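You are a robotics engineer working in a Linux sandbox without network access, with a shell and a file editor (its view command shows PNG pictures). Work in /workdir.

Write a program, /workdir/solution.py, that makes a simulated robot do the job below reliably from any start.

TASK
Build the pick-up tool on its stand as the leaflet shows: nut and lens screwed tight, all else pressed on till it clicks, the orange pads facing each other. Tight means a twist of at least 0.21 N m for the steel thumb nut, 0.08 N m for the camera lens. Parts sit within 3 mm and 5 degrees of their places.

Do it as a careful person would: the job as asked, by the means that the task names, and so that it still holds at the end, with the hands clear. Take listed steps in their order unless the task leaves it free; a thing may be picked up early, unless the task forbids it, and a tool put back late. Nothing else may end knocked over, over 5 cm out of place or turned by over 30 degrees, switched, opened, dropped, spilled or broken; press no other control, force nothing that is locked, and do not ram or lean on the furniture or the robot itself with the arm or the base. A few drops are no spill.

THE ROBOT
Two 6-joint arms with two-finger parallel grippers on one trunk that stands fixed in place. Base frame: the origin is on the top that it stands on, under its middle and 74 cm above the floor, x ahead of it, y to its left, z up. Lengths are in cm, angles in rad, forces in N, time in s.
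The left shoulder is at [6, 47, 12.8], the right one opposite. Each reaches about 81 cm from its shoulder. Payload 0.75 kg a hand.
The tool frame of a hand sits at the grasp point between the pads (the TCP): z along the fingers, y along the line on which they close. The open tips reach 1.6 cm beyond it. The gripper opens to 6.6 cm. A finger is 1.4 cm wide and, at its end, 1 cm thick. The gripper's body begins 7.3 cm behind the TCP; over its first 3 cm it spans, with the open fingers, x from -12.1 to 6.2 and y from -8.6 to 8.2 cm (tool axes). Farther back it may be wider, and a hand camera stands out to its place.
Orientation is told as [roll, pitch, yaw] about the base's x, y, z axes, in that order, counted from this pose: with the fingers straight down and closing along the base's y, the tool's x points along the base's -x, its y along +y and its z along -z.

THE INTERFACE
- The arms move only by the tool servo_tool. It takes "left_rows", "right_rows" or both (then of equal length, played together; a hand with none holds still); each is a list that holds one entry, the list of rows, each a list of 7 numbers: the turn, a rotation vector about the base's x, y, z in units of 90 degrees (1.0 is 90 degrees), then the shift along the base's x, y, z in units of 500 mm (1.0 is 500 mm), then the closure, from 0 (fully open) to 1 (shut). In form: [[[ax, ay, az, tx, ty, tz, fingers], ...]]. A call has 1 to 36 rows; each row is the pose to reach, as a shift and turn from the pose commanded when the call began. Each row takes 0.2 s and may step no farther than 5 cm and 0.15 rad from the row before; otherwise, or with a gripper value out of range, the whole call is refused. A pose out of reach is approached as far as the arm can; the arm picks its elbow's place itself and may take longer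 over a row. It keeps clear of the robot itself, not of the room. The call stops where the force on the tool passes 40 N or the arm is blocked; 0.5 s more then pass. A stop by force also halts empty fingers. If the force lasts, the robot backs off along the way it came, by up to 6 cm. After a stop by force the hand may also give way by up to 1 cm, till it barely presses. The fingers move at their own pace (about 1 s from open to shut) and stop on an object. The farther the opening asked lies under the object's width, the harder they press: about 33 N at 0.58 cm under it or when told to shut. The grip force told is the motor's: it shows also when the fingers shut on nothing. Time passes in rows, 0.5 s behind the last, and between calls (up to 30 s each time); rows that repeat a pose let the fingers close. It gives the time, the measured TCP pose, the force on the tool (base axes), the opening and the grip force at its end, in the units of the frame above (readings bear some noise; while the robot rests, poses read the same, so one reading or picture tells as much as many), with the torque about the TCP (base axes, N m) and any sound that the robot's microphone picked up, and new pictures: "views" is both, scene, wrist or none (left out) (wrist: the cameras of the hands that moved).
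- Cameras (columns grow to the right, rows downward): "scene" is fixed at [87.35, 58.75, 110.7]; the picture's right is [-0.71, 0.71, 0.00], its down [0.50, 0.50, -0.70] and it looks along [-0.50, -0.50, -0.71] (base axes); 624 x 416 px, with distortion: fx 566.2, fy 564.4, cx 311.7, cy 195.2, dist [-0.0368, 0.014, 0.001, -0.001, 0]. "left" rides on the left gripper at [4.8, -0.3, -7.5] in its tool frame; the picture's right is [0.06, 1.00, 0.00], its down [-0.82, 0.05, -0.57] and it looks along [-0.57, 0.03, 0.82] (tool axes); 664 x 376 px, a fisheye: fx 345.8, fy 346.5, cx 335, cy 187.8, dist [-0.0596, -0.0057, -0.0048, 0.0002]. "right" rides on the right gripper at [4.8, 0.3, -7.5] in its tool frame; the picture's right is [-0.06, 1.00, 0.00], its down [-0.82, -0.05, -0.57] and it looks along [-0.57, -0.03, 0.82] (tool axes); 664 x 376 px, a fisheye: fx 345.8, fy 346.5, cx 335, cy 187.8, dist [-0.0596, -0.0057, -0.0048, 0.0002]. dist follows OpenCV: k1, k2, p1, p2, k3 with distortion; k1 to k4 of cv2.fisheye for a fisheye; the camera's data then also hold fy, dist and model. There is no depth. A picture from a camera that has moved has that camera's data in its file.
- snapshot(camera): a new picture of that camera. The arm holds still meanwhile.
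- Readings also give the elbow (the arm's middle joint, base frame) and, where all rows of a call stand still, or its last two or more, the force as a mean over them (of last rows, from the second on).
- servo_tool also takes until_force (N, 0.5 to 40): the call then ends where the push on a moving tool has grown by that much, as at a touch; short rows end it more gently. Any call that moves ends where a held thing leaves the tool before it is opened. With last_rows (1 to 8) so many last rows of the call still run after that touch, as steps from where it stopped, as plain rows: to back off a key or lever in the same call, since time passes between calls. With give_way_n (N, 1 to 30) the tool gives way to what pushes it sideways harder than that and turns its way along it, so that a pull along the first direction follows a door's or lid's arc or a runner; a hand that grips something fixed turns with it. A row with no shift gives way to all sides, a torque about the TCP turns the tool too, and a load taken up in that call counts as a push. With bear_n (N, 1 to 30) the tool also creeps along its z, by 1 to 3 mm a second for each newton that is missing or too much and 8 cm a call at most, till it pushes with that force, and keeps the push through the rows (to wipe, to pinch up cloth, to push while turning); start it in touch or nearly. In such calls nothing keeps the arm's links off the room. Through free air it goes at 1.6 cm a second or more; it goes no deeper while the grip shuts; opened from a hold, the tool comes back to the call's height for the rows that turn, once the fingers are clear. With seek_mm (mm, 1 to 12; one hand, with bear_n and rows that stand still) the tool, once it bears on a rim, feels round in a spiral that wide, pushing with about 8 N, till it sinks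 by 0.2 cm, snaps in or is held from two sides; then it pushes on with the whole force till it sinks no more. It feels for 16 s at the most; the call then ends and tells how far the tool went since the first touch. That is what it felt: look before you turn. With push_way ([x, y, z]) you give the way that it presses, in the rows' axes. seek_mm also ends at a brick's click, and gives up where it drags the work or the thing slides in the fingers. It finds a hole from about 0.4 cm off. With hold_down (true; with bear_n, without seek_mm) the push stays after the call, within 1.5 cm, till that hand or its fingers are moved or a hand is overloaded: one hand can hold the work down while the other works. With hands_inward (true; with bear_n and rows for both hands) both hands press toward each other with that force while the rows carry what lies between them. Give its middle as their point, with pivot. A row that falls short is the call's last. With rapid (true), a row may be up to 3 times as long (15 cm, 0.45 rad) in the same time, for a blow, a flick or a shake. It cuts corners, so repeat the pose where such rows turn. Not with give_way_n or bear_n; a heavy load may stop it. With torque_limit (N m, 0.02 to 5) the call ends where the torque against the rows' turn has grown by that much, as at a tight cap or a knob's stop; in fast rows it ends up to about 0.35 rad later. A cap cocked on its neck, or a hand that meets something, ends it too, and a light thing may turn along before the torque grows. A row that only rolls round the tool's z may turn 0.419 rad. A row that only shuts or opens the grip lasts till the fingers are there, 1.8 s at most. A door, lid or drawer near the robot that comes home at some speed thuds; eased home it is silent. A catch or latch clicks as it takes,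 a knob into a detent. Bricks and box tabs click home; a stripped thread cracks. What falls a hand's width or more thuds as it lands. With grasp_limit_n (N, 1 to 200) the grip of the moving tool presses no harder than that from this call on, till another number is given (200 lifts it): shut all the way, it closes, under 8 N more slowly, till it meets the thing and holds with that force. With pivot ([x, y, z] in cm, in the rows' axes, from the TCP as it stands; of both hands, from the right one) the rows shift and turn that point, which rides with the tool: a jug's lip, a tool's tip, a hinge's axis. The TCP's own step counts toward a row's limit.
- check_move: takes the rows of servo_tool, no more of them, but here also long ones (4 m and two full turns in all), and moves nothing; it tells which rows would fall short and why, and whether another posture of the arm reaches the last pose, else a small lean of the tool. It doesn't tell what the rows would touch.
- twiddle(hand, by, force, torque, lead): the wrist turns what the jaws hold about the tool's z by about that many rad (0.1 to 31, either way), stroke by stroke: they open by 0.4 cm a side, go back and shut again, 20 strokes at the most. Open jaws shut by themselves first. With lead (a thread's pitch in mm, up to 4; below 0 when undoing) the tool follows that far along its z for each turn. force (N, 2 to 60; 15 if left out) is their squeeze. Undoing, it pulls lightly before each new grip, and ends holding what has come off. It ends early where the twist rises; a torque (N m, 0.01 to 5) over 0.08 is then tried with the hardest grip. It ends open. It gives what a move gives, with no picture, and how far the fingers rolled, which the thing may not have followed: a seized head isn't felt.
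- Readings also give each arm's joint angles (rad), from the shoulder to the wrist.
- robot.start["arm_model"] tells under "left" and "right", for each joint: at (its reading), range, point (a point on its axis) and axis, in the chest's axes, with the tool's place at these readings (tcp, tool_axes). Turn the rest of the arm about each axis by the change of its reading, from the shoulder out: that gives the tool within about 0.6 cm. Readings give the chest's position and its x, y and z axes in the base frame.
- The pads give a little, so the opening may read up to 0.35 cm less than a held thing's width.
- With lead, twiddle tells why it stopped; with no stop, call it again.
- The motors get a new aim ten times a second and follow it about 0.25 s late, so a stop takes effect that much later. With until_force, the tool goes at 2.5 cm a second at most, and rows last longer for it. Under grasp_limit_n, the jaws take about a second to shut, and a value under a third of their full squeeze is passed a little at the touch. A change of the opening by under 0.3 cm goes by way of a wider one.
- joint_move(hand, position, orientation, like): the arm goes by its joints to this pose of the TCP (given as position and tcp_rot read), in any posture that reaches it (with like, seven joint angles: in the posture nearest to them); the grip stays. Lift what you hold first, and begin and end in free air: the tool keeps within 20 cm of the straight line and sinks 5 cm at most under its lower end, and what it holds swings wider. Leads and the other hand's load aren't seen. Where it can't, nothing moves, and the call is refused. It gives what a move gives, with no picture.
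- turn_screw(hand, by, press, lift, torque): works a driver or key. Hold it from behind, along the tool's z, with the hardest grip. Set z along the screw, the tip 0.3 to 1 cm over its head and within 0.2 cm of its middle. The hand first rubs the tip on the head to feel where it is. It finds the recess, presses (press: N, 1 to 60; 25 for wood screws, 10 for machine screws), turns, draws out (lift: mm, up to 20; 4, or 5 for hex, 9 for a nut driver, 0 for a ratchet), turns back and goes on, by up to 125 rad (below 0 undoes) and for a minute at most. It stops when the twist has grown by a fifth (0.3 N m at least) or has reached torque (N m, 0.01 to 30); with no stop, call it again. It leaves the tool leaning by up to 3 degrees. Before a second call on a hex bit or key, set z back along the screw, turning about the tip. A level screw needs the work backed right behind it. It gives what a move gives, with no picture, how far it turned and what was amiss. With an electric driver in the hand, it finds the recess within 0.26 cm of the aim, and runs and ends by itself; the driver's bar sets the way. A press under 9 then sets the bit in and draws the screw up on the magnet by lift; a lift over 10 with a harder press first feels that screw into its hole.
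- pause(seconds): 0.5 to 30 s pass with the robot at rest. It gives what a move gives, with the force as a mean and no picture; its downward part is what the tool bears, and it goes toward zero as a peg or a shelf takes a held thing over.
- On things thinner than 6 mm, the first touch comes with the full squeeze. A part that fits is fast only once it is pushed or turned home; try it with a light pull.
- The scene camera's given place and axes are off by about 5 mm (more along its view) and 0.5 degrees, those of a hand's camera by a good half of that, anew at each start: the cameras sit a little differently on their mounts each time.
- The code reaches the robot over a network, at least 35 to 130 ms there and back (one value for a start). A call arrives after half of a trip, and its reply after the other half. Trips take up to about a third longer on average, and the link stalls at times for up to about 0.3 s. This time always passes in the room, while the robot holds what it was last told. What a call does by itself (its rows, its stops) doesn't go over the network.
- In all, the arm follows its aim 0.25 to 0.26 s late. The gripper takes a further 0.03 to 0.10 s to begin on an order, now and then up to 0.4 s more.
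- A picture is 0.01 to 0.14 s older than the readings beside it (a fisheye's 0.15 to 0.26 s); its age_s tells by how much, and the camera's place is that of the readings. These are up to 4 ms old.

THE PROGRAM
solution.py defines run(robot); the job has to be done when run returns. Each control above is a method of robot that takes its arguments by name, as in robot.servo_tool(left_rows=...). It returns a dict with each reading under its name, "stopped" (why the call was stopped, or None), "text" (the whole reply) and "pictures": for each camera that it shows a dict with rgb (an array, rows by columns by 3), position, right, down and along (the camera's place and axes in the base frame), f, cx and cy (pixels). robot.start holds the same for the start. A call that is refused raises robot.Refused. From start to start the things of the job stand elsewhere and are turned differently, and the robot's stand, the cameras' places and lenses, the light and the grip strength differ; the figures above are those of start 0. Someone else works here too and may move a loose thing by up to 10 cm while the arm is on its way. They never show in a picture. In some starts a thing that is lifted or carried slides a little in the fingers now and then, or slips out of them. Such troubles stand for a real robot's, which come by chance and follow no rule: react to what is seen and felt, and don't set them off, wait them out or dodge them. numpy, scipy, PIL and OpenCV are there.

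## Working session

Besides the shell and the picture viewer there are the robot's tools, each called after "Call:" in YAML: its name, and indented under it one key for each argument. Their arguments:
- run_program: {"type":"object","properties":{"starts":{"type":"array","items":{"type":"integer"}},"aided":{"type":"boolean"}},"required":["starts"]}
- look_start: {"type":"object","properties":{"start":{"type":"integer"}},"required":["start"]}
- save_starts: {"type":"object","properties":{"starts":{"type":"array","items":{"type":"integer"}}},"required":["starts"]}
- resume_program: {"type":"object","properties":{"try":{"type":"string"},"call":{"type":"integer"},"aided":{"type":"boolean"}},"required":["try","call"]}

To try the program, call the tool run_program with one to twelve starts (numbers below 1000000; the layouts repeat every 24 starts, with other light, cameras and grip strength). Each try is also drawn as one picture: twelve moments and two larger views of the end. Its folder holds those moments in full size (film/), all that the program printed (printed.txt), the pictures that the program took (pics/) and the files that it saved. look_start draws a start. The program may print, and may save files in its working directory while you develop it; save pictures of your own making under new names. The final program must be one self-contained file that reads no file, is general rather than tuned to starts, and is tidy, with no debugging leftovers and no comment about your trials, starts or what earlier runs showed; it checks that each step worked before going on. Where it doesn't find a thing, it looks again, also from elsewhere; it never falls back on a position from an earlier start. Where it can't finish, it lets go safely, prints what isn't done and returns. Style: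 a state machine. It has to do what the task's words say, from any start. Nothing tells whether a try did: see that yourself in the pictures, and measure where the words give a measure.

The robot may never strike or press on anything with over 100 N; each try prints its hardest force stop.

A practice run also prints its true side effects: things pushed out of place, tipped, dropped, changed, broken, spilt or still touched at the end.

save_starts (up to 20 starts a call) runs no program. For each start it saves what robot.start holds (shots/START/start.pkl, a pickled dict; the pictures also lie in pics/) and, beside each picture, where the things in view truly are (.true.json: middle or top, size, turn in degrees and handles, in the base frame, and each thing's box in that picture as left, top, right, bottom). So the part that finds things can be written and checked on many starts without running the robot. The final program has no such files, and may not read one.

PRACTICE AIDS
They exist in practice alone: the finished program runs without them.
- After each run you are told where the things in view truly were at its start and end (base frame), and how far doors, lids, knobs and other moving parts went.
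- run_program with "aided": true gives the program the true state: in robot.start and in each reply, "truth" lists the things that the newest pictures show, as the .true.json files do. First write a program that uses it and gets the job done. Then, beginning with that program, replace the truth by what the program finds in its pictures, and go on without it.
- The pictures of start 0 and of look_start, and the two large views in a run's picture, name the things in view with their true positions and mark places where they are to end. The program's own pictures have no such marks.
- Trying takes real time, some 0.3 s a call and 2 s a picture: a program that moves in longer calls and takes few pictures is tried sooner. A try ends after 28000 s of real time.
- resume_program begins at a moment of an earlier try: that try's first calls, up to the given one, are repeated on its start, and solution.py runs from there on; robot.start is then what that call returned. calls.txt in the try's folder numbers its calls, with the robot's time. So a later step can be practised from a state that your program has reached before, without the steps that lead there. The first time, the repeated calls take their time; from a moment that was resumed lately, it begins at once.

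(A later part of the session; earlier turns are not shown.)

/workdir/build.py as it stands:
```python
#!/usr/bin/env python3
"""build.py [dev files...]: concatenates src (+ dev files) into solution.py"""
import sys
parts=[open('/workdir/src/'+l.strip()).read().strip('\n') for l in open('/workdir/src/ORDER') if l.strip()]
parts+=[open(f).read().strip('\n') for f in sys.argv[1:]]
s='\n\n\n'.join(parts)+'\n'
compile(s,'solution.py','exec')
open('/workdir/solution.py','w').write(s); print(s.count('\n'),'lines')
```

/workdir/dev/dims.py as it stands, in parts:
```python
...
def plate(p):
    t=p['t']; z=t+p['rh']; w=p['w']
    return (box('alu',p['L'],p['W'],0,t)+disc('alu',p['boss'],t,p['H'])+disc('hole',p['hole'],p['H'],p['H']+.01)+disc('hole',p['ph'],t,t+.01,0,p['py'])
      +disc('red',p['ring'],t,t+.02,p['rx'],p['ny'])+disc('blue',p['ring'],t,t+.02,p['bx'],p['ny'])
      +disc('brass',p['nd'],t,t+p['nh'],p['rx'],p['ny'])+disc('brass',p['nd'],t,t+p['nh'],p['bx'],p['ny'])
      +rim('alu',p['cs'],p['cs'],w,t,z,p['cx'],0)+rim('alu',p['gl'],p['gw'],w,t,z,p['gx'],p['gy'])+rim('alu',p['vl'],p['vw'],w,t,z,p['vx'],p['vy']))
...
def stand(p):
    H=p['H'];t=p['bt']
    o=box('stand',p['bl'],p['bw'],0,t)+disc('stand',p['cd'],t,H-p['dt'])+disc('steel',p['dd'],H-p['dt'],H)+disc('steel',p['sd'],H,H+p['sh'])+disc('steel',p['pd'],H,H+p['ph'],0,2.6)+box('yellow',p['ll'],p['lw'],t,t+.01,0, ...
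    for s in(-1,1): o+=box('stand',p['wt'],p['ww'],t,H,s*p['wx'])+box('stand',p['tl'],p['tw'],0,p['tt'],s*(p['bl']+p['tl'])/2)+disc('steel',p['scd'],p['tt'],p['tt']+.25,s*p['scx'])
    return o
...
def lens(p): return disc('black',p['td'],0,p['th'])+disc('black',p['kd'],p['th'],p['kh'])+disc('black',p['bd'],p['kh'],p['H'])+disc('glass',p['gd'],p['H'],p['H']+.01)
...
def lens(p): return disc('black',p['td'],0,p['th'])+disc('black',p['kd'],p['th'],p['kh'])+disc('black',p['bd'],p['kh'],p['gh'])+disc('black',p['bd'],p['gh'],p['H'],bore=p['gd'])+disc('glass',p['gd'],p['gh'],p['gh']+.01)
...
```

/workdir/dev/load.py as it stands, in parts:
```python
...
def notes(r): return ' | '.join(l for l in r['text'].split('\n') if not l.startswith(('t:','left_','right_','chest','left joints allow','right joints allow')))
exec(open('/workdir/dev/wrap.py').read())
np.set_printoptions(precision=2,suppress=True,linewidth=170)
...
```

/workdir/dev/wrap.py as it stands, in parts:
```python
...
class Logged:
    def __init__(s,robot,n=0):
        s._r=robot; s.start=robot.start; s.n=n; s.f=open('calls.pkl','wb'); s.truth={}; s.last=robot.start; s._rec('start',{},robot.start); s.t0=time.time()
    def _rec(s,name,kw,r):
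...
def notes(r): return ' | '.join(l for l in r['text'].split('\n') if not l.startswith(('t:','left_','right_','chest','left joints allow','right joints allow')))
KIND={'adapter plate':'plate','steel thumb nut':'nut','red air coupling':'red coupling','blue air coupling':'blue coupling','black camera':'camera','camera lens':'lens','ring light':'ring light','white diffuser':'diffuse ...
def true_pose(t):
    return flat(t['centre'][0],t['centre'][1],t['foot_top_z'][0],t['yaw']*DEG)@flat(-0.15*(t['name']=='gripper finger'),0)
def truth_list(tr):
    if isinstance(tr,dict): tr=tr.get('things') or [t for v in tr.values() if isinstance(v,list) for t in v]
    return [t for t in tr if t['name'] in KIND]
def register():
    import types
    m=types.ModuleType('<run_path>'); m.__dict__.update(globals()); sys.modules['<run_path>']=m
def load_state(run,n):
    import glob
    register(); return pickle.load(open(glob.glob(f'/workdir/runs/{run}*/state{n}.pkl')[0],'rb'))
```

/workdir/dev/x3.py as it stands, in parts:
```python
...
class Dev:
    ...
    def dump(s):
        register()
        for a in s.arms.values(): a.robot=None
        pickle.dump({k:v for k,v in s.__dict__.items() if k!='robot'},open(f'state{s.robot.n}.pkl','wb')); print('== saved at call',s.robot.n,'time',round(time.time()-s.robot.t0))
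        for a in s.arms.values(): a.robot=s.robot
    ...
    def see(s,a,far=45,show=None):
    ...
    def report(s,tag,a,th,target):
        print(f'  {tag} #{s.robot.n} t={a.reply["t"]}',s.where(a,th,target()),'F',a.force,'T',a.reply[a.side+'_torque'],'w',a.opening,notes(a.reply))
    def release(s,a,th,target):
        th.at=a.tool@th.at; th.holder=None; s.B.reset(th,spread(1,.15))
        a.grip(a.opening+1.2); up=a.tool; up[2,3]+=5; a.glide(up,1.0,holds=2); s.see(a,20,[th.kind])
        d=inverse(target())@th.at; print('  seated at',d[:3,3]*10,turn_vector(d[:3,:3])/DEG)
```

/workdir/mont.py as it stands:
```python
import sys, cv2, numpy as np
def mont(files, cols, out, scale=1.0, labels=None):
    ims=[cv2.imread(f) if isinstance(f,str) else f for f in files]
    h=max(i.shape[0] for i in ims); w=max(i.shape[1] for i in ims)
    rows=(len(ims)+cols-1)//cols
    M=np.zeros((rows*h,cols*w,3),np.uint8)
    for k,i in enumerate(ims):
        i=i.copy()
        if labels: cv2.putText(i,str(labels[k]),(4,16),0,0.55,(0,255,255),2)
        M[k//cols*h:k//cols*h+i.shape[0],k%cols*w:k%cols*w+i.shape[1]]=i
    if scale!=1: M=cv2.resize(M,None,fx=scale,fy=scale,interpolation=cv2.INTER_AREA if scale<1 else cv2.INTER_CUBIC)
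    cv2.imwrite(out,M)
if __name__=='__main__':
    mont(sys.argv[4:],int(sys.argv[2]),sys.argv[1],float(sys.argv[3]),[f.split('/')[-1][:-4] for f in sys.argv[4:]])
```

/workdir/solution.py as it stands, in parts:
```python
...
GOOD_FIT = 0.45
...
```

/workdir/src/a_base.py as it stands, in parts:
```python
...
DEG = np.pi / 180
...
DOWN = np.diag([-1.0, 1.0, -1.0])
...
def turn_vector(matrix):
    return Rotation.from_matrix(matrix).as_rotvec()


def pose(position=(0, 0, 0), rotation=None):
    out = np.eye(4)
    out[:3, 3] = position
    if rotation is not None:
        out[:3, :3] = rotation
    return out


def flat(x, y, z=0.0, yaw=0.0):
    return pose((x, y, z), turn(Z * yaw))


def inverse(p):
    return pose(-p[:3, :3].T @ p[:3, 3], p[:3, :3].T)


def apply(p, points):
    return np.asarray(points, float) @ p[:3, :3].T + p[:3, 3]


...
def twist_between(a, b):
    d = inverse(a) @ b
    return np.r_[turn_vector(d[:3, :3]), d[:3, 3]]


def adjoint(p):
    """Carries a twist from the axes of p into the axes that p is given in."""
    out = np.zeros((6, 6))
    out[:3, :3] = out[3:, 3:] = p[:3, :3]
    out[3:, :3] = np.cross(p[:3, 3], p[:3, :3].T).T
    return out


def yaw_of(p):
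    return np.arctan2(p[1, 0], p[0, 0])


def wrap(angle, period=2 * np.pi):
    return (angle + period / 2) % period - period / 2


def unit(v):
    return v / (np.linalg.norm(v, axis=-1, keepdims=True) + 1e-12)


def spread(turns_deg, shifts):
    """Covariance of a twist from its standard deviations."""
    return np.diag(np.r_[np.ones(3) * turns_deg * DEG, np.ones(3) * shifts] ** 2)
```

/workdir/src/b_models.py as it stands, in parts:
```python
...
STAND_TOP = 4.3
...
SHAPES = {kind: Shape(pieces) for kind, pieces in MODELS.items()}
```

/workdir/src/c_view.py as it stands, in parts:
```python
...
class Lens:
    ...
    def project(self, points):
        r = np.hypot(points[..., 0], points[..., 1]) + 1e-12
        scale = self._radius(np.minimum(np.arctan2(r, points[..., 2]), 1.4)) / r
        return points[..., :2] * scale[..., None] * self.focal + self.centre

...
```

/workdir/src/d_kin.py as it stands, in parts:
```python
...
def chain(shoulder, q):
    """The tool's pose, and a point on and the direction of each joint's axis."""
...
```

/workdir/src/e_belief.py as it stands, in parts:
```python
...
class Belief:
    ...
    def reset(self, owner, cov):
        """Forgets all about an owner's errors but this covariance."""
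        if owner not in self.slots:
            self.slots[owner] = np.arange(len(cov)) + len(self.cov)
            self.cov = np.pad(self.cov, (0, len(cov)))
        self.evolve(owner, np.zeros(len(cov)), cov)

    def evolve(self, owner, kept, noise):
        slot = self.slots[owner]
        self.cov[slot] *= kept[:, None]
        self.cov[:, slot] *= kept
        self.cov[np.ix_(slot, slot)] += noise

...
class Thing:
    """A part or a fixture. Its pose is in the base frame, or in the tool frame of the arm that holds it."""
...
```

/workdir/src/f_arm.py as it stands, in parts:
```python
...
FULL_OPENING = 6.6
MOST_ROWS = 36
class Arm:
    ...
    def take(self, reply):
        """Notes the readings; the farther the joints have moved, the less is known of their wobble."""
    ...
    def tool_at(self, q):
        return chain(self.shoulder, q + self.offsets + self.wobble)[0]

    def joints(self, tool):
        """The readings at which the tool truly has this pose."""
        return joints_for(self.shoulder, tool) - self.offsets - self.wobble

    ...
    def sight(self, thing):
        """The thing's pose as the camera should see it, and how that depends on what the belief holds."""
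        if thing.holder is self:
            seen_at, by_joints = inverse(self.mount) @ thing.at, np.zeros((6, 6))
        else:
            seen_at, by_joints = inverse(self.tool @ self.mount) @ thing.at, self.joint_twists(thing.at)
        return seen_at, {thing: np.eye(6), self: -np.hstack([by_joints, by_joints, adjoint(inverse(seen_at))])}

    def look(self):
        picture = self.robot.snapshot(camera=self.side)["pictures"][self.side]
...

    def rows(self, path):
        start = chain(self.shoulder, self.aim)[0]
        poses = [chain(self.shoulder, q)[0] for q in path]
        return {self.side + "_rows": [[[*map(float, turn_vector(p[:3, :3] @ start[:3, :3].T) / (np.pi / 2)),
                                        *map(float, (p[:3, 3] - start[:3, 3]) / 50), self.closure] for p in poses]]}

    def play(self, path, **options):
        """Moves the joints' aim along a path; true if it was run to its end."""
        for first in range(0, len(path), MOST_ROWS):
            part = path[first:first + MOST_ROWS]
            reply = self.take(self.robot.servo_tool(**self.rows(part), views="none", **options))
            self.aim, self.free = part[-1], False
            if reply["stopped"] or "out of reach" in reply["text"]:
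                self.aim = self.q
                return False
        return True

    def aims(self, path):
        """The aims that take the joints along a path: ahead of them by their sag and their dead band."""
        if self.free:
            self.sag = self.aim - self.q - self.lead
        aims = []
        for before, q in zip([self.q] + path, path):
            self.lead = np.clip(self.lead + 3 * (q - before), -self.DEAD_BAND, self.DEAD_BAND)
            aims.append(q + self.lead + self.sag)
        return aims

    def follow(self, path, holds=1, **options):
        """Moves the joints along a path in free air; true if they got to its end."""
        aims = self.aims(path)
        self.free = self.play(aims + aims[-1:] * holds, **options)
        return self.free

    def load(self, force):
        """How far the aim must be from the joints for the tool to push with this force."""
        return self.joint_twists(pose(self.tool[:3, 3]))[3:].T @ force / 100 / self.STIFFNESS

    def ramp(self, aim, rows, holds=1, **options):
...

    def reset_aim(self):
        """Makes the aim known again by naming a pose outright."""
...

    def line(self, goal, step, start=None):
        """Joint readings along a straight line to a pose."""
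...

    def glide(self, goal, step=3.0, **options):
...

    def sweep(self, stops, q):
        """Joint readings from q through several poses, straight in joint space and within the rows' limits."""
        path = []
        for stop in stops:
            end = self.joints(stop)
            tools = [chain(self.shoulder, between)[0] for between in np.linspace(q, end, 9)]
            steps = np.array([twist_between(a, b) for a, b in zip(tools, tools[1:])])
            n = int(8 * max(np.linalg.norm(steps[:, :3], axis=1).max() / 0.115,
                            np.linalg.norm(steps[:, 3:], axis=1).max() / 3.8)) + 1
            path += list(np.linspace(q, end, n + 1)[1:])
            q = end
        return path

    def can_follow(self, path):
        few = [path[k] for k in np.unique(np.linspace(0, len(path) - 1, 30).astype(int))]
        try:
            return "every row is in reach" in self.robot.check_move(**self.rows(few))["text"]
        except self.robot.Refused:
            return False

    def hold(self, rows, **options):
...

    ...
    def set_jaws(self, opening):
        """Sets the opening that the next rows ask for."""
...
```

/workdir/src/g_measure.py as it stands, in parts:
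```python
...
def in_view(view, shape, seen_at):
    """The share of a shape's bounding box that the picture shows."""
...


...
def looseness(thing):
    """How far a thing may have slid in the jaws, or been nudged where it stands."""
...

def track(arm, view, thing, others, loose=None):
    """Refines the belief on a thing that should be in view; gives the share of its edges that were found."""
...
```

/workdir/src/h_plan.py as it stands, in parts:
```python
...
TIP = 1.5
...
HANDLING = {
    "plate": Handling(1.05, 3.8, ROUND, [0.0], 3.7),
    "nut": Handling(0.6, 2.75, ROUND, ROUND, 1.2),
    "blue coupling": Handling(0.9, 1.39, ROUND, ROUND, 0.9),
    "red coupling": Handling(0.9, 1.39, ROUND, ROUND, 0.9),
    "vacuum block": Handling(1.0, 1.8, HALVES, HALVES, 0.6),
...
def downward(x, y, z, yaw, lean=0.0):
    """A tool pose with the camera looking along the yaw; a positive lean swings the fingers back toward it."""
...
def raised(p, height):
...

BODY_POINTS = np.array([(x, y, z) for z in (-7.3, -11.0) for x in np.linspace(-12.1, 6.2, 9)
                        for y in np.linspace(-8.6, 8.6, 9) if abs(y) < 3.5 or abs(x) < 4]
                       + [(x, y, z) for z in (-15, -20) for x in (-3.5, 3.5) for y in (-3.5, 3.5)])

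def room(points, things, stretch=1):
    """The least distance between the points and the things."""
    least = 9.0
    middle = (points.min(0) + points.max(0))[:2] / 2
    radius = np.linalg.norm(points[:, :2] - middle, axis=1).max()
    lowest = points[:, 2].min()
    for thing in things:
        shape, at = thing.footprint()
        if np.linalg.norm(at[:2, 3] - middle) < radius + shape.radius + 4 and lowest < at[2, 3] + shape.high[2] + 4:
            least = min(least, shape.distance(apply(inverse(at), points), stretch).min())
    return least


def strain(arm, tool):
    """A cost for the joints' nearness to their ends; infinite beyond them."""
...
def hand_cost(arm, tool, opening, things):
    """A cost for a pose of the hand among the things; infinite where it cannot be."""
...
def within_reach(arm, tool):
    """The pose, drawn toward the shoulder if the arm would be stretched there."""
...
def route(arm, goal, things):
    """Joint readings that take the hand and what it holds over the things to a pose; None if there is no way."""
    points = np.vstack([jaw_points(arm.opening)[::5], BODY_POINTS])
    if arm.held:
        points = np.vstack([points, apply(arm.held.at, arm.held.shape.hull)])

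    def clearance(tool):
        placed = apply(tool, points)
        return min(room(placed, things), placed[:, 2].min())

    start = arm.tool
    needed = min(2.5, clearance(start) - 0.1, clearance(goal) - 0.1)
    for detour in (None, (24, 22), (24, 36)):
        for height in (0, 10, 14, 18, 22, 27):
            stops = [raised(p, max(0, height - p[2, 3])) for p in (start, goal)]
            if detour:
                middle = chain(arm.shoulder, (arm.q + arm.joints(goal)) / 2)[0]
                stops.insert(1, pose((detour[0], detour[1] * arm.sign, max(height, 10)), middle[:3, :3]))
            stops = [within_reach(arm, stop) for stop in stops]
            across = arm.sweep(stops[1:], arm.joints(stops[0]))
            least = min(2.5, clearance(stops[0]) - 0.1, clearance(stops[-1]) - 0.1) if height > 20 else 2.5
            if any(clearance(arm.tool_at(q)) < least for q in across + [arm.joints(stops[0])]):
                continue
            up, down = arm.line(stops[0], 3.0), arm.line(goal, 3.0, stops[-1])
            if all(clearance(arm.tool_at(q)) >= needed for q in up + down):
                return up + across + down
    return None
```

```bash
cd /workdir && python3 - <<'EOF'
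s=open('src/f_arm.py').read()
a=s.index('    def rows(self, path):'); b=s.index('    def aims(self')
s=s[:a]+'''    def rows(self, path):
        start = chain(self.shoulder, self.aim)[0]
        rows, before = [], np.zeros(3)
        for q in path:
            tool = chain(self.shoulder, q)[0]
            vector = turn_vector(tool[:3, :3] @ start[:3, :3].T)
            before = min(vector, vector - 2 * np.pi * unit(vector), key=lambda v: np.linalg.norm(v - before))
            rows.append(np.r_[before / (np.pi / 2), (tool[:3, 3] - start[:3, 3]) / 50, self.closure].tolist())
        return {self.side + "_rows": [rows]}

    def paced(self, start, stops, share=1.0):
        """The stops, with as many rows between them as keep each step within a share of what a row may take."""
        path = []
        for end in stops:
            tools = [chain(self.shoulder, q)[0] for q in np.linspace(start, end, 2 + int(np.abs(end - start).max() / 0.2))]
            steps = np.array([twist_between(a, b) for a, b in zip(tools, tools[1:])])
            turning = 0.4 if np.abs(end - start)[:5].max() < 1e-9 else 0.14
            longest = max(np.linalg.norm(steps[:, :3], axis=1).max() / turning, np.linalg.norm(steps[:, 3:], axis=1).max() / 4.6)
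            path += list(np.linspace(start, end, 2 + int(len(steps) * longest / share))[1:])
            start = end
        return path

    def play(self, path, **options):
        """Moves the joints' aim along a path; true if it was run to its end."""
        path = self.paced(self.aim, path)
        for first in range(0, len(path), MOST_ROWS):
            part = path[first:first + MOST_ROWS]
            reply = self.take(self.robot.servo_tool(**self.rows(part), views="none", **options))
            self.aim, self.free = part[-1], False
            if reply["stopped"] or "out of reach" in reply["text"]:
                self.aim = self.q
                return False
        return True

'''+s[b:]
a=s.index('    def sweep(self'); b=s.index('    def can_follow')
s=s[:a]+s[b:]
open('src/f_arm.py','w').write(s)
s=open('src/h_plan.py').read()
s=s.replace("across = arm.sweep(stops[1:], arm.joints(stops[0]))","across = arm.paced(arm.joints(stops[0]), [arm.joints(stop) for stop in stops[1:]], 0.85)")
open('src/h_plan.py','w').write(s)
s=open('dev/wrap.py').read()
s=s.replace("        s._r=robot; s.start","        s.Refused=robot.Refused; s._r=robot; s.start")
open('dev/wrap.py','w').write(s)
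EOF
cat > src/i_cell.py <<'EOF'
# ----------------------------------------------------------------------------------------
# The work cell: what stands where, and the skills of the hands
# ----------------------------------------------------------------------------------------


class Trouble(Exception):
    """A step did not go as it should."""


Plan = namedtuple("Plan", "cost arm grip turn")


class Cell:
    def __init__(self, robot):
        self.robot, self.belief = robot, Belief()
        self.arms = [Arm(robot, side, self.belief) for side in ("left", "right")]
        self.fixtures = [Thing("pole", flat(0, 0))] + [Thing("arm base", flat(*arm.shoulder[:2])) for arm in self.arms]
        self.things = []

    def obstacles(self, but=None):
        return self.fixtures + [thing for thing in self.things if thing.holder is None and thing is not but]

    def observe(self, arm, loose=()):
        """Takes a picture and refines the belief on the things near by; gives how well each one matched."""
        view = arm.look()
        matches = {}
        seen = [(thing, arm.sight(thing)[0]) for thing in self.things if thing.holder in (None, arm)]
        seen = [(thing, np.linalg.norm(at[:3, 3])) for thing, at in seen
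                if in_view(view, thing.shape, at) > (0.05 if thing.holder or thing.kind == "plate" else 0.3)]
        for thing, distance in sorted(seen, key=lambda s: (s[0].holder is None, -s[0].shape.radius)):
            if distance < 32:
                near = [other for other, _ in seen if other.holder or not thing.holder and gap(other, thing) < 6]
                matches[thing] = track(arm, view, thing, near, looseness(thing) if thing.holder or thing in loose else None)
        return matches

    def travel(self, arm, goal):
        for other in self.arms:
            if other is not arm:
                self.park(other)
        self.go(arm, goal)

    def go(self, arm, goal):
        path = route(arm, within_reach(arm, goal), self.obstacles())
        if path is None:
            raise Trouble(f"the {arm.side} hand has no way there")
        if not arm.follow(path, holds=2):
            raise Trouble(f"the {arm.side} arm stopped on its way")

    def park(self, arm):
        goal = downward(28, 40 * arm.sign, 22, 0)
        if np.linalg.norm((arm.tool - goal)[:3, 3]) > 3:
            self.go(arm, goal)

    def plans(self, part, seat):
        """The ways to grip a part so that it can be put on its seat, the best first."""
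        how = HANDLING[part.kind]
        opening = min(how.width + 1.2, FULL_OPENING)
        around, others = self.obstacles(), self.obstacles(part)
        seated = Thing(part.kind, seat)
        plans = []
        for lean in (0, -12, 12, -24, 24, -36):
            for arm in self.arms:
                placing = {}
                for yaw in how.yaws:
                    grip = downward(0, 0, how.tips + TIP, yaw, lean * DEG)
                    picking = hand_cost(arm, part.at @ grip, opening, around) + (lean / 12) ** 2
                    for angle in how.turns if picking < np.inf else ():
                        key = round((yaw + angle) / DEG) % 360
                        if key not in placing:
                            tool = seat @ flat(0, 0, 0, angle) @ grip
                            placing[key] = (hand_cost(arm, tool, opening - 0.4, others + [seated])
                                            + strain(arm, raised(tool, how.entry + 1)) + self.view_cost(arm, tool))
                        plans.append(Plan(picking + placing[key], arm, grip, angle))
            if any(plan.cost < 3 for plan in plans):
                break
        return sorted((plan for plan in plans if plan.cost < np.inf), key=lambda plan: plan.cost)

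    def view_cost(self, arm, tool):
        """A cost for how little of the stand the camera would see."""
        points = apply(inverse(tool @ arm.mount) @ self.stand.at, [(x, y, STAND_TOP) for x in range(-9, 10, 3) for y in (-4, 0, 4)])
        pixels = arm.lens.project(points)
        return 1.5 * (1 - np.mean((pixels > (60, 0)).all(1) & (pixels < (600, 230)).all(1)))

    def pick(self, part, plan):
        arm, how = plan.arm, HANDLING[part.kind]
        clear = part.shape.high[2] - how.tips
        arm.set_jaws(FULL_OPENING)
        self.travel(arm, raised(part.at @ plan.grip, clear + 4))
        if self.observe(arm, [part]).get(part, 0) < GOOD_FIT:
            raise Trouble(f"the {part.kind} is not where it was")
        arm.set_jaws(how.width + 1.2)
        arm.glide(raised(part.at @ plan.grip, clear + 0.7), 0.8, holds=2)
        self.observe(arm)
        arm.glide(part.at @ plan.grip, 0.25)
        arm.grip(0, grasp_limit_n=200)
        if abs(arm.opening - how.width + 0.1) > 0.4:
            raise Trouble(f"the grip on the {part.kind} failed")
        self.attach(arm, part)
        arm.glide(raised(arm.tool, 3), 0.8)

    def attach(self, arm, part):
        part.at = inverse(arm.tool) @ part.at
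        part.at[1, 3] -= apply(part.at, (0, 0, HANDLING[part.kind].tips + TIP))[1]
        part.holder, arm.held = arm, part
        carry = adjoint(inverse(part.at))
        self.belief.reset(part, carry @ spread([0.7, 1.5, 1], [0.12, 0.05, 0.12]) @ carry.T)

    def miss(self, arm, seat):
        """Where the held part is, in its seat's axes."""
        return (inverse(seat) @ arm.tool @ arm.held.at)[:3, 3]

    def bring(self, arm, seat):
        """Takes the held part to just above where it meets its counterpart; seat() gives the seat's pose."""
        part = arm.held
        entry = HANDLING[part.kind].entry

        def tool(height):
            return raised(seat(), height) @ inverse(part.at)

        self.travel(arm, tool(entry + 3))
        self.observe(arm)
        arm.glide(tool(entry + 1.3), 0.5, holds=2)
        self.observe(arm)
        arm.glide(tool(entry + 0.35), 0.12)

    def release(self, arm):
        part = arm.held
        part.at, part.holder, arm.held = arm.tool @ part.at, None, None
        self.belief.reset(part, spread(1, 0.15))
        arm.grip(arm.opening + 1.1)
        arm.glide(raised(arm.tool, part.shape.high[2] - HANDLING[part.kind].tips + 1.5), 0.7, holds=2)
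EOF
cat >> src/e_belief.py <<'EOF'


def gap(a, b):
    """The distance between the circles that enclose two things' feet."""
    return np.linalg.norm((a.at - b.at)[:2, 3]) - a.shape.radius - b.shape.radius
EOF
echo i_cell.py >> src/ORDER; cat src/ORDER
cat > dev/x4.py <<'EOF'
import json,glob
class DevCell(Cell):
    def get(s,kind,k=0): return [t for t in s.things if t.kind==kind][k]
    def observe(s,a,loose=()):
        was=a.held.at if a.held else None
        m=Cell.observe(s,a,loose)
        print('  see',s.robot.n,' '.join(f'{t.kind[:4]}:{v:.2f}' for t,v in m.items()), f'SLID {(a.held.at-was)[:3,3]*10} {twist_between(was,a.held.at)[:3]/DEG}' if a.held and np.linalg.norm((a.held.at-was)[:3,3])>.1 else '')
        return m
    def truth(s,kind): print('    truth',[(t['name'],t['centre'],t['yaw'],t['tilt'],t['foot_top_z']) for t in truth_list(s.robot.truth) if KIND[t['name']]==kind])
    def rep(s,tag,a,seat):
        d=inverse(seat)@a.tool@a.held.at
        print(f'  {tag} #{s.robot.n} t={a.reply["t"]}',np.r_[d[:3,3]*10,np.degrees([np.arctan2(d[0,2],d[2,2]),np.arctan2(d[1,2],d[2,2]),yaw_of(d)])].round(1),'F',a.force,'lag',((a.aim-a.q)*1e3).round().astype(int),'w',a.opening,notes(a.reply))
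    def dump(s):
        register(); r=s.robot
        for o in s.arms+[s]: o.robot=None
        pickle.dump(s,open(f'state{r.n}.pkl','wb')); print('== saved at call',r.n,'time',round(time.time()-r.t0))
        for o in s.arms+[s]: o.robot=r
    def revive(s,robot):
        for o in s.arms+[s]: o.robot=robot
        for t in s.things+s.fixtures: t.shape=SHAPES[t.kind]
        for a in s.arms: a.take(robot.start)
        return s
def try_part(c,part,base,place,forces=(5,10,15,20,25)):
    t0=time.time(); plans=c.plans(part,base.at@place); p=plans[0]; a=p.arm
    print('PART',part.kind,part.at[:2,3],a.side,'cost',round(p.cost,2),'yaw',round(yaw_of(part.at@p.grip@pose((0,0,0),DOWN))/DEG),round(yaw_of(base.at@place@flat(0,0,0,p.turn)@p.grip@pose((0,0,0),DOWN))/DEG),'lean',round(np.degrees(np.arccos(-p.grip[2,2]))),'plan time',round(time.time()-t0,1))
    c.pick(part,p); print('  width',a.opening)
    seat=lambda: base.at@place@flat(0,0,0,p.turn)
    c.bring(a,seat); c.rep('over',a,seat()); c.dump()
    a.glide(seat()@inverse(part.at),.12); c.rep('down',a,seat())
    if c.miss(a,seat())[2]>HANDLING[part.kind].entry-.15:
        a.hold(3,bear_n=8,seek_mm=4); c.rep('seek',a,seat())
        a.free=False; a.glide(seat()@inverse(part.at),.12); c.rep('down',a,seat())
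    base_aim=a.aim
    for F in forces:
        ok=a.ramp(base_aim+a.load(-Z*F),3,1); c.rep(f'push{F}',a,seat())
        if 'click' in a.reply['text'] or not ok: break
    a.ramp(base_aim,2,1); a.free=False
    c.release(a); c.observe(a,[part]); c.truth(part.kind)
    d=inverse(seat())@part.at; print('  seated at',d[:3,3]*10,turn_vector(d[:3,:3])/DEG); c.dump()
EOF
cat > dev/x3a.py <<'EOF'
def run(robot):
    robot=Logged(robot,249); old=load_state('022',222)
    c=DevCell(robot); c.belief=old['B']; c.arms=list(old['arms'].values()); c.things=old['T']; c.revive(robot)
    c.stand=c.get('stand'); plate=c.get('plate'); nut=c.get('nut'); nut.at=c.stand.at@flat(0,0,6.7)
    c.fixtures.append(Thing('leaflet',flat(50.8,-7.9,0,-88*DEG)@flat(0,-9.65)))
    for a in c.arms: a.held=None; a.set_jaws(a.opening); a.sag=np.r_[0,-.015,0,0,0,0]; a.reset_aim()
    a=c.arms[0]; a.set_jaws(6.6); a.glide(raised(a.tool,4),1); c.belief.evolve(plate,np.ones(6),spread([0,0,1],[.05,.05,0])); c.observe(a)
    for kind,place in [('blue coupling',flat(.8,-3.8,.8)),('red coupling',flat(-2.6,-3.8,.8)),('vacuum block',flat(6.2,3.3,.8)),('gripper body',flat(6.2,-1.8,.8)),('camera',flat(-6.6,0,.8))]:
        try_part(c,c.get(kind),plate,place)
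EOF
echo "class Dev: pass" >> dev/x4.py
python3 build.py dev/wrap.py dev/x4.py dev/x3a.py; tail -2 runs/023_start2/calls.txt
```

```text
a_base.py
b_shape.py
b_models.py
c_view.py
d_kin.py
e_belief.py
f_arm.py
g_measure.py
h_plan.py
i_cell.py
1172 lines
248 376.4 s twiddle
249 376.5 s snapshot
```

Call:
resume_program:
  try: "023_start2"
  call: 249
  aided: true

```text
start 2: the program crashed; ended at 364 s after 0 calls; force stops 0; side effects: none; picture: runs/024_start2/film.png
truly, at the start (base frame, cm): adapter plate middle [4.2, 18.1, 1.2], turned -98.0 degrees; steel thumb nut middle [34.8, -1.5, 1.0], turned 118.0 degrees; red air coupling middle [36.9, -11.4, 1.3], turned 116.0 degrees; blue air coupling middle [27.9, 16.1, 1.3], turned 130.0 degrees; black camera middle [41.3, 19.1, 2.5], turned -55.0 degrees; camera lens middle [27.8, 5.3, 1.8], turned -47.0 degrees; ring light middle [16.6, 23.7, 0.8], turned -102.0 degrees; white diffuser middle [19.2, 13.9, 0.6], turned -22.0 degrees; gripper body middle [1.0, -15.8, 2.0], turned 166.0 degrees; vacuum block middle [24.9, -1.9, 3.1], turned 93.0 degrees; gripper finger middle [25.2, -39.0, 2.2], turned 92.0 degrees; suction cup middle [9.3, -34.0, 1.0], turned -90.0 degrees; gripper finger middle [12.2, -22.7, 2.2], turned -109.0 degrees; suction cup middle [36.0, -40.1, 1.0], turned 149.0 degrees; leaflet middle [50.8, -7.9, 13.3], turned -88.0 degrees; finger rest middle [14.2, -31.0, 0.7], turned -90.0 degrees
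truly, at the end (base frame, cm): adapter plate middle [12.6, -6.0, 5.5], turned -88.0 degrees; steel thumb nut middle [12.7, -6.0, 7.6], turned 176.0 degrees; red air coupling middle [36.9, -11.4, 1.3], turned 116.0 degrees; blue air coupling middle [27.9, 16.1, 1.3], turned 130.0 degrees; black camera middle [41.3, 19.1, 2.5], turned -55.0 degrees; camera lens middle [27.8, 5.3, 1.8], turned -47.0 degrees; ring light middle [16.6, 23.7, 0.8], turned -102.0 degrees; white diffuser middle [19.2, 13.9, 0.6], turned -22.0 degrees; gripper body middle [1.0, -15.8, 2.0], turned 166.0 degrees; vacuum block middle [24.9, -1.9, 3.1], turned 93.0 degrees; gripper finger middle [25.2, -39.0, 2.2], turned 92.0 degrees; suction cup middle [9.3, -34.0, 1.0], turned -90.0 degrees; gripper finger middle [12.2, -22.7, 2.2], turned -109.0 degrees; suction cup middle [36.0, -40.1, 1.0], turned 149.0 degrees; finger rest middle [14.2, -31.0, 0.7], turned -90.0 degrees; leaflet middle [50.8, -7.9, 13.3], turned -88.0 degrees
Traceback (most recent call last):
  File "solution.py", line 1166, in run
    c=DevCell(robot); c.belief=old['B']; c.arms=list(old['arms'].values()); c.things=old['T']; c.revive(robot)
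  File "solution.py", line 974, in __init__
    self.arms = [Arm(robot, side, self.belief) for side in ("left", "right")]
                 ~~~^^^^^^^^^^^^^^^^^^^^^^^^^^
  File "solution.py", line 582, in __init__
    self.lens = Lens(robot.start["pictures"][side])
                     ~~~~~~~~~~~~~~~~~~~~~~~^^^^^^
KeyError: 'right'
```

```bash
cd /workdir && python3 - <<'EOF'
s=open('dev/x3a.py').read()
s=s.replace("Logged(robot,249)","Logged(robot,248)").replace("c=DevCell(robot); c.belief","c=DevCell.__new__(DevCell); c.fixtures=[Thing('pole',flat(0,0)),Thing('arm base',flat(6,47)),Thing('arm base',flat(6,-47))]; c.belief")
open('dev/x3a.py','w').write(s)
EOF
python3 build.py dev/wrap.py dev/x4.py dev/x3a.py
```

```text
1172 lines
```

Call:
resume_program:
  try: "023_start2"
  call: 248
  aided: true

```text
start 2: the program crashed; ended at 381 s after 11 calls; force stops 0; side effects: tool air blue is still touched; picture: runs/025_start2/film.png
truly, at the start (base frame, cm): adapter plate middle [4.2, 18.1, 1.2], turned -98.0 degrees; steel thumb nut middle [34.8, -1.5, 1.0], turned 118.0 degrees; red air coupling middle [36.9, -11.4, 1.3], turned 116.0 degrees; blue air coupling middle [27.9, 16.1, 1.3], turned 130.0 degrees; black camera middle [41.3, 19.1, 2.5], turned -55.0 degrees; camera lens middle [27.8, 5.3, 1.8], turned -47.0 degrees; ring light middle [16.6, 23.7, 0.8], turned -102.0 degrees; white diffuser middle [19.2, 13.9, 0.6], turned -22.0 degrees; gripper body middle [1.0, -15.8, 2.0], turned 166.0 degrees; vacuum block middle [24.9, -1.9, 3.1], turned 93.0 degrees; gripper finger middle [25.2, -39.0, 2.2], turned 92.0 degrees; suction cup middle [9.3, -34.0, 1.0], turned -90.0 degrees; gripper finger middle [12.2, -22.7,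 2.2], turned -109.0 degrees; suction cup middle [36.0, -40.1, 1.0], turned 149.0 degrees; leaflet middle [50.8, -7.9, 13.3], turned -88.0 degrees; finger rest middle [14.2, -31.0, 0.7], turned -90.0 degrees
truly, at the end (base frame, cm): adapter plate middle [12.6, -6.0, 5.5], turned -88.0 degrees; steel thumb nut middle [12.7, -6.0, 7.6], turned 176.0 degrees; red air coupling middle [36.9, -11.4, 1.3], turned 116.0 degrees; blue air coupling middle [27.8, 16.2, 4.0], turned 130.0 degrees; black camera middle [41.3, 19.1, 2.5], turned -55.0 degrees; camera lens middle [27.8, 5.3, 1.8], turned -47.0 degrees; ring light middle [16.6, 23.7, 0.8], turned -102.0 degrees; white diffuser middle [19.2, 13.9, 0.6], turned -22.0 degrees; gripper body middle [1.0, -15.8, 2.0], turned 166.0 degrees; vacuum block middle [24.9, -1.9, 3.1], turned 93.0 degrees; gripper finger middle [25.2, -39.0, 2.2], turned 92.0 degrees; suction cup middle [9.3, -34.0, 1.0], turned -90.0 degrees; gripper finger middle [12.2, -22.7, 2.2], turned -109.0 degrees; suction cup middle [36.0, -40.1, 1.0], turned 149.0 degrees; finger rest middle [14.2, -31.0, 0.7], turned -90.0 degrees; leaflet middle [50.8, -7.9, 13.3], turned -88.0 degrees
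  see 252 stan:0.67 plat:0.78 diff:0.65 grip:0.61 lens:0.55 nut:0.60 
PART blue coupling [28.12 16.09] left cost 3.78 yaw -95 1 lean 0 plan time 1.9
  see 254 diff:0.67 came:0.58 lens:0.49 vacu:0.67 blue:0.70 
  see 256 diff:0.65 came:0.64 lens:0.46 vacu:0.75 blue:0.61 
  width 1.31
Traceback (most recent call last):
  File "solution.py", line 1172, in run
    try_part(c,c.get(kind),plate,place)
    ~~~~~~~~^^^^^^^^^^^^^^^^^^^^^^^^^^^
  File "solution.py", line 1149, in try_part
    c.bring(a,seat); c.rep('over',a,seat()); c.dump()
    ~~~~~~~^^^^^^^^
  File "solution.py", line 1078, in bring
    self.travel(arm, tool(entry + 3))
    ~~~~~~~~~~~^^^^^^^^^^^^^^^^^^^^^^
  File "solution.py", line 998, in travel
    self.go(arm, goal)
    ~~~~~~~^^^^^^^^^^^
  File "solution.py", line 1003, in go
    raise Trouble(f"the {arm.side} hand has no way there")
<run_path>.Trouble: the left hand has no way there
```

```bash
cd /workdir && cut -c1-220 runs/025_start2/printed.txt | head -70
```

```text
  see 252 stan:0.67 plat:0.78 diff:0.65 grip:0.61 lens:0.55 nut:0.60 
PART blue coupling [28.12 16.09] left cost 3.78 yaw -95 1 lean 0 plan time 1.9
  see 254 diff:0.67 came:0.58 lens:0.49 vacu:0.67 blue:0.70 
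  see 256 diff:0.65 came:0.64 lens:0.46 vacu:0.75 blue:0.61 
  width 1.31
Traceback (most recent call last):
  File "solution.py", line 1172, in run
    try_part(c,c.get(kind),plate,place)
    ~~~~~~~~^^^^^^^^^^^^^^^^^^^^^^^^^^^
  File "solution.py", line 1149, in try_part
    c.bring(a,seat); c.rep('over',a,seat()); c.dump()
    ~~~~~~~^^^^^^^^
  File "solution.py", line 1078, in bring
    self.travel(arm, tool(entry + 3))
    ~~~~~~~~~~~^^^^^^^^^^^^^^^^^^^^^^
  File "solution.py", line 998, in travel
    self.go(arm, goal)
    ~~~~~~~^^^^^^^^^^^
  File "solution.py", line 1003, in go
    raise Trouble(f"the {arm.side} hand has no way there")
<run_path>.Trouble: the left hand has no way there
```

```bash
cd /workdir && python3 - <<'EOF'
s=open('src/h_plan.py').read()
a=s.index('    def clearance(tool):')
s=s[:a]+'''    def clearance(q):
        placed = apply(arm.tool_at(q), points)
        return min(room(placed, things), placed[:, 2].min())

    ends = [arm.tool, goal]
    at_ends = [clearance(arm.joints(end)) for end in ends]

    def want(q):
        """How much nearer to the things a pose is than it should be, so far from the route's ends."""
        away = [np.linalg.norm((arm.tool_at(q) - end)[:2, 3]) for end in ends]
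        return min(2.5, *(np.array(at_ends) + 0.4 * np.array(away))) - clearance(q)

    best, least = None, 2.0
    for detour in (None, (26, 20), (24, 36)):
        for height in (0, 10, 14, 18, 22, 27):
            stops = [raised(end, max(0, height - end[2, 3])) for end in ends]
            if detour:
                middle = arm.tool_at((arm.q + arm.joints(goal)) / 2)
                stops.insert(1, pose((detour[0], detour[1] * arm.sign, max(height, 10)), middle[:3, :3]))
            stops = [within_reach(arm, stop) for stop in stops]
            across = arm.paced(arm.joints(stops[0]), [arm.joints(stop) for stop in stops[1:]], 0.8)
            path = arm.line(stops[0], 3.0) + across + arm.line(goal, 3.0, stops[-1])
            wanting = max(want(q) for q in path)
            if wanting < 0.2:
                return path
            if wanting < least - 0.2 and min(map(clearance, path)) > min(0.5, *at_ends) - 0.1:
                best, least = path, wanting
    return best
'''
open('src/h_plan.py','w').write(s)
EOF
cat > dev/t14.py <<'EOF'
exec(open('/workdir/dev/load.py').read()); exec(open('/workdir/dev/x4.py').read())
old=load_state('022',222)
c=DevCell.__new__(DevCell); c.fixtures=[Thing('pole',flat(0,0)),Thing('arm base',flat(6,47)),Thing('arm base',flat(6,-47))]; c.belief=old['B']; c.arms=list(old['arms'].values()); c.things=old['T']
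for t in c.things: t.shape=SHAPES[t.kind]
c.stand=c.get('stand'); plate=c.get('plate'); part=c.get('blue coupling')
for a in c.arms: a.held=None
seat=plate.at@flat(.8,-3.8,.8); p=c.plans(part,seat)[0]; a=p.arm
a.q=a.joints(raised(part.at@p.grip,3)); part.at=inverse(p.grip); part.holder=a; a.held=part; a.opening=1.3
t=time.time(); r=route(a,within_reach(a,raised(seat@flat(0,0,0,p.turn)@p.grip,3.9)),c.obstacles()); print(time.time()-t)
for q in r: T=a.tool_at(q); print(T[:3,3],round(yaw_of(T@pose((0,0,0),DOWN))/DEG),round(room(apply(T,BODY_POINTS),c.obstacles()),1))
EOF
python3 dev/t14.py
```

```text
0.1120457649230957
[28.12 16.08  8.27] -35 9.0
[28.12 16.08 11.13] -35 9.0
[28.12 16.08 14.  ] -35 9.0
[27.84 14.82 14.18] -41 9.0
[27.5  13.57 14.35] -48 9.0
[27.1  12.32 14.5 ] -54 9.0
[26.65 11.09 14.63] -60 9.0
[26.15  9.88 14.74] -66 9.0
[25.58  8.68 14.84] -73 9.0
[24.97  7.5  14.92] -79 9.0
[24.3   6.34 14.98] -85 9.0
[23.58  5.21 15.03] -91 9.0
[22.81  4.1  15.05] -98 9.0
[21.99  3.02 15.07] -104 9.0
[21.12  1.98 15.06] -110 9.0
[20.2   0.97 15.04] -117 8.4
[19.23 -0.01 15.  ] -123 7.6
[18.22 -0.95 14.95] -129 6.9
[17.17 -1.84 14.88] -135 6.3
[16.08 -2.7  14.8 ] -142 5.7
[14.95 -3.5  14.7 ] -148 5.2
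[13.78 -4.27 14.59] -154 4.7
[12.57 -4.98 14.46] -160 3.7
[11.34 -5.64 14.32] -167 2.9
[10.07 -6.26 14.17] -173 2.3
[ 8.78 -6.81 14.  ] -179 1.9
[ 8.78 -6.81 11.47] -179 1.9
```

```bash
cd /workdir && python3 - <<'EOF'
s=open('src/h_plan.py').read()
a=s.index('BODY_POINTS = '); b=s.index('def room(')
s=s[:a]+'''BODY_POINTS = np.array([(x, y, z) for z in (-7.3, -11.0) for x in np.linspace(-12.1, 6.2, 9) for y in (-3.0, 0.0, 3.0)]
                       + [(x, y, z) for z in (-7.3, -11.0) for x in (-3.0, 0.0, 3.0) for y in (-8.6, -6.0, 6.0, 8.6)]
                       + [(x, y, z) for z in (-15, -20) for x in (-3.5, 3.5) for y in (-3.5, 3.5)])


'''+s[b:]
open('src/h_plan.py','w').write(s)
EOF
python3 build.py dev/wrap.py dev/x4.py dev/x3a.py
```

```text
1179 lines
```

Call:
resume_program:
  try: "023_start2"
  call: 248
  aided: true

```text
start 2: the program ran to its end; ended at 588 s after 119 calls; force stops 0; side effects: none; picture: runs/026_start2/film.png
truly, at the start (base frame, cm): adapter plate middle [4.2, 18.1, 1.2], turned -98.0 degrees; steel thumb nut middle [34.8, -1.5, 1.0], turned 118.0 degrees; red air coupling middle [36.9, -11.4, 1.3], turned 116.0 degrees; blue air coupling middle [27.9, 16.1, 1.3], turned 130.0 degrees; black camera middle [41.3, 19.1, 2.5], turned -55.0 degrees; camera lens middle [27.8, 5.3, 1.8], turned -47.0 degrees; ring light middle [16.6, 23.7, 0.8], turned -102.0 degrees; white diffuser middle [19.2, 13.9, 0.6], turned -22.0 degrees; gripper body middle [1.0, -15.8, 2.0], turned 166.0 degrees; vacuum block middle [24.9, -1.9, 3.1], turned 93.0 degrees; gripper finger middle [25.2, -39.0, 2.2], turned 92.0 degrees; suction cup middle [9.3, -34.0, 1.0], turned -90.0 degrees; gripper finger middle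 [12.2, -22.7, 2.2], turned -109.0 degrees; suction cup middle [36.0, -40.1, 1.0], turned 149.0 degrees; leaflet middle [50.8, -7.9, 13.3], turned -88.0 degrees; finger rest middle [14.2, -31.0, 0.7], turned -90.0 degrees
truly, at the end (base frame, cm): adapter plate middle [12.6, -6.0, 5.5], turned -88.0 degrees; steel thumb nut middle [12.7, -6.0, 7.6], turned 177.0 degrees; red air coupling middle [8.8, -3.6, 6.4], turned -91.0 degrees; blue air coupling middle [8.9, -6.9, 6.4], turned 165.0 degrees; black camera middle [12.5, 0.6, 7.6], turned -179.0 degrees; camera lens middle [27.8, 5.3, 1.8], turned -47.0 degrees; ring light middle [16.6, 23.7, 0.8], turned -102.0 degrees; white diffuser middle [19.2, 13.9, 0.6], turned -22.0 degrees; gripper body middle [11.0, -12.3, 7.1], turned 92.0 degrees; vacuum block middle [16.1, -12.2, 8.2], turned 91.0 degrees; gripper finger middle [25.2, -39.0, 2.2], turned 92.0 degrees; suction cup middle [9.3, -34.0, 1.0], turned -90.0 degrees; gripper finger middle [12.2, -22.7, 2.2], turned -109.0 degrees; suction cup middle [36.0, -40.1, 1.0], turned 149.0 degrees; finger rest middle [14.2, -31.0, 0.7], turned -90.0 degrees; leaflet middle [50.8, -7.9, 13.3], turned -88.0 degrees
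  0.2 -0.1] lag [0 0 0 0 0 0] w 2.55 the right tool went since the first touch: [-0.1, 0.12, -0.59] | heard: snap | stopped in row 3 (right hand): it sank and bears again, or is held from two sides; the commanded pose is now the measured one
  down #335 t=528.3 [ 1.1 -0.3 -0.1 -0.7  0.3 -0.2] F [ -0.5  -5.3 -13.4] lag [ -7  -5 -15  -2  15  -3] w 2.55 
  push5 #336 t=529.7 [ 0.9 -0.2 -0.1 -0.5  0.2 -0.2] F [-2.4 -5.3 -5.6] lag [-6 -1 -6 -4 10 -1] w 2.55 
  push10 #337 t=531.1 [ 0.9 -0.1 -0.1 -0.5  0.2 -0.2] F [-1.6  1.4  0.5] lag [-7  5  0 -4  9 -2] w 2.55 
  push15 #338 t=532.5 [ 0.9 -0.1 -0.1 -0.5  0.2 -0.2] F [-1.8 -2.4  2.9] lag [-7 12  6 -4  9 -2] w 2.55 
  push20 #339 t=533.8 [ 0.8 -0.1 -0.2 -0.2  0.1 -0.2] F [-2.2 -3.4  9.1] lag [-7 16 15 -4  5 -1] w 2.55 
  push25 #340 t=535.2 [ 0.8 -0.1 -0.2 -0.2  0.1 -0.2] F [-2.3  0.9 14. ] lag [-7 23 21 -4  5 -1] w 2.55 
  see 344 stan:0.03 plat:0.62 grip:0.58 vacu:0.66 nut:0.82 red :0.84 blue:0.85 
    truth [('gripper body', [11.0, -12.3, 7.1], 92.0, 0, [5.1, 9.1])]
  seated at [ 0.41 -0.87 -0.41] [-1.14 -0.33 -0.08]
== saved at call 344 time 194
PART camera [41.3 19.1] left cost 4.35 yaw 125 1 lean 12 plan time 0.1
  see 347 came:0.66 lens:0.54 
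  see 349 came:0.65 lens:0.49 
  width 3.95
  see 354 came:0.51 stan:0.00 plat:0.70 grip:0.56 lens:0.61 nut:0.73 fing:0.22 red :0.67 blue:0.81 
  see 356 came:0.52 stan:0.00 plat:0.69 ring:0.43 grip:0.52 lens:0.59 nut:0.73 fing:0.10 red :0.63 blue:0.81 
  over #357 t=573.1 [ 0.   1.6 10.6 -0.1 -0.1 -0.1] F [ 0.  -1.3  2.6] lag [-4 -9 -4 -7  3  6] w 3.95 
== saved at call 357 time 232
  down #358 t=575.8 [ 0.3  0.2  4.2 -0.  -0.3 -0. ] F [ 2.9 -5.6 11.5] lag [-4 -1 -2 -5 -2  6] w 3.95 
  push5 #359 t=577.2 [-0.6 -0.2 -1.   0.2 -0.  -0.1] F [ 3.2 -9.1 13.2] lag [-4  0 -1  9  5  6] w 3.95 heard: snap
  push10 #360 t=578.5 [-0.9 -0.1 -1.   0.6 -0.1 -0.1] F [-0.7 -0.3 13.7] lag [-2 10  3 20  8  8] w 3.95 
  push15 #361 t=580.0 [-1.5 -0.1 -1.1  1.2 -0.1 -0.5] F [-0.5 -6.1 20.1] lag [ 3 19 10 24  8  9] w 3.95 
  push20 #362 t=581.4 [-2.  -0.1 -1.4  1.9  0.  -0.9] F [-2.5  0.9 23.4] lag [ 8 27 18 25  6 12] w 3.95 
  push25 #363 t=582.8 [-2.4 -0.2 -2.2  2.4  0.  -1.2] F [-3.  -0.7 26.3] lag [11 36 22 27  9 11] w 3.95 
  see 367 stan:0.00 plat:0.73 ring:0.45 grip:0.59 came:0.62 lens:0.61 nut:0.61 fing:0.10 red :0.70 blue:0.84 
    truth [('black camera', [12.5, 0.6, 7.6], -179.0, 0, [5.1, 10.1])]
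  seated at [-0.24  0.08 -1.36] [ 0.21  0.07 -0.27]
== saved at call 367 time 259
```

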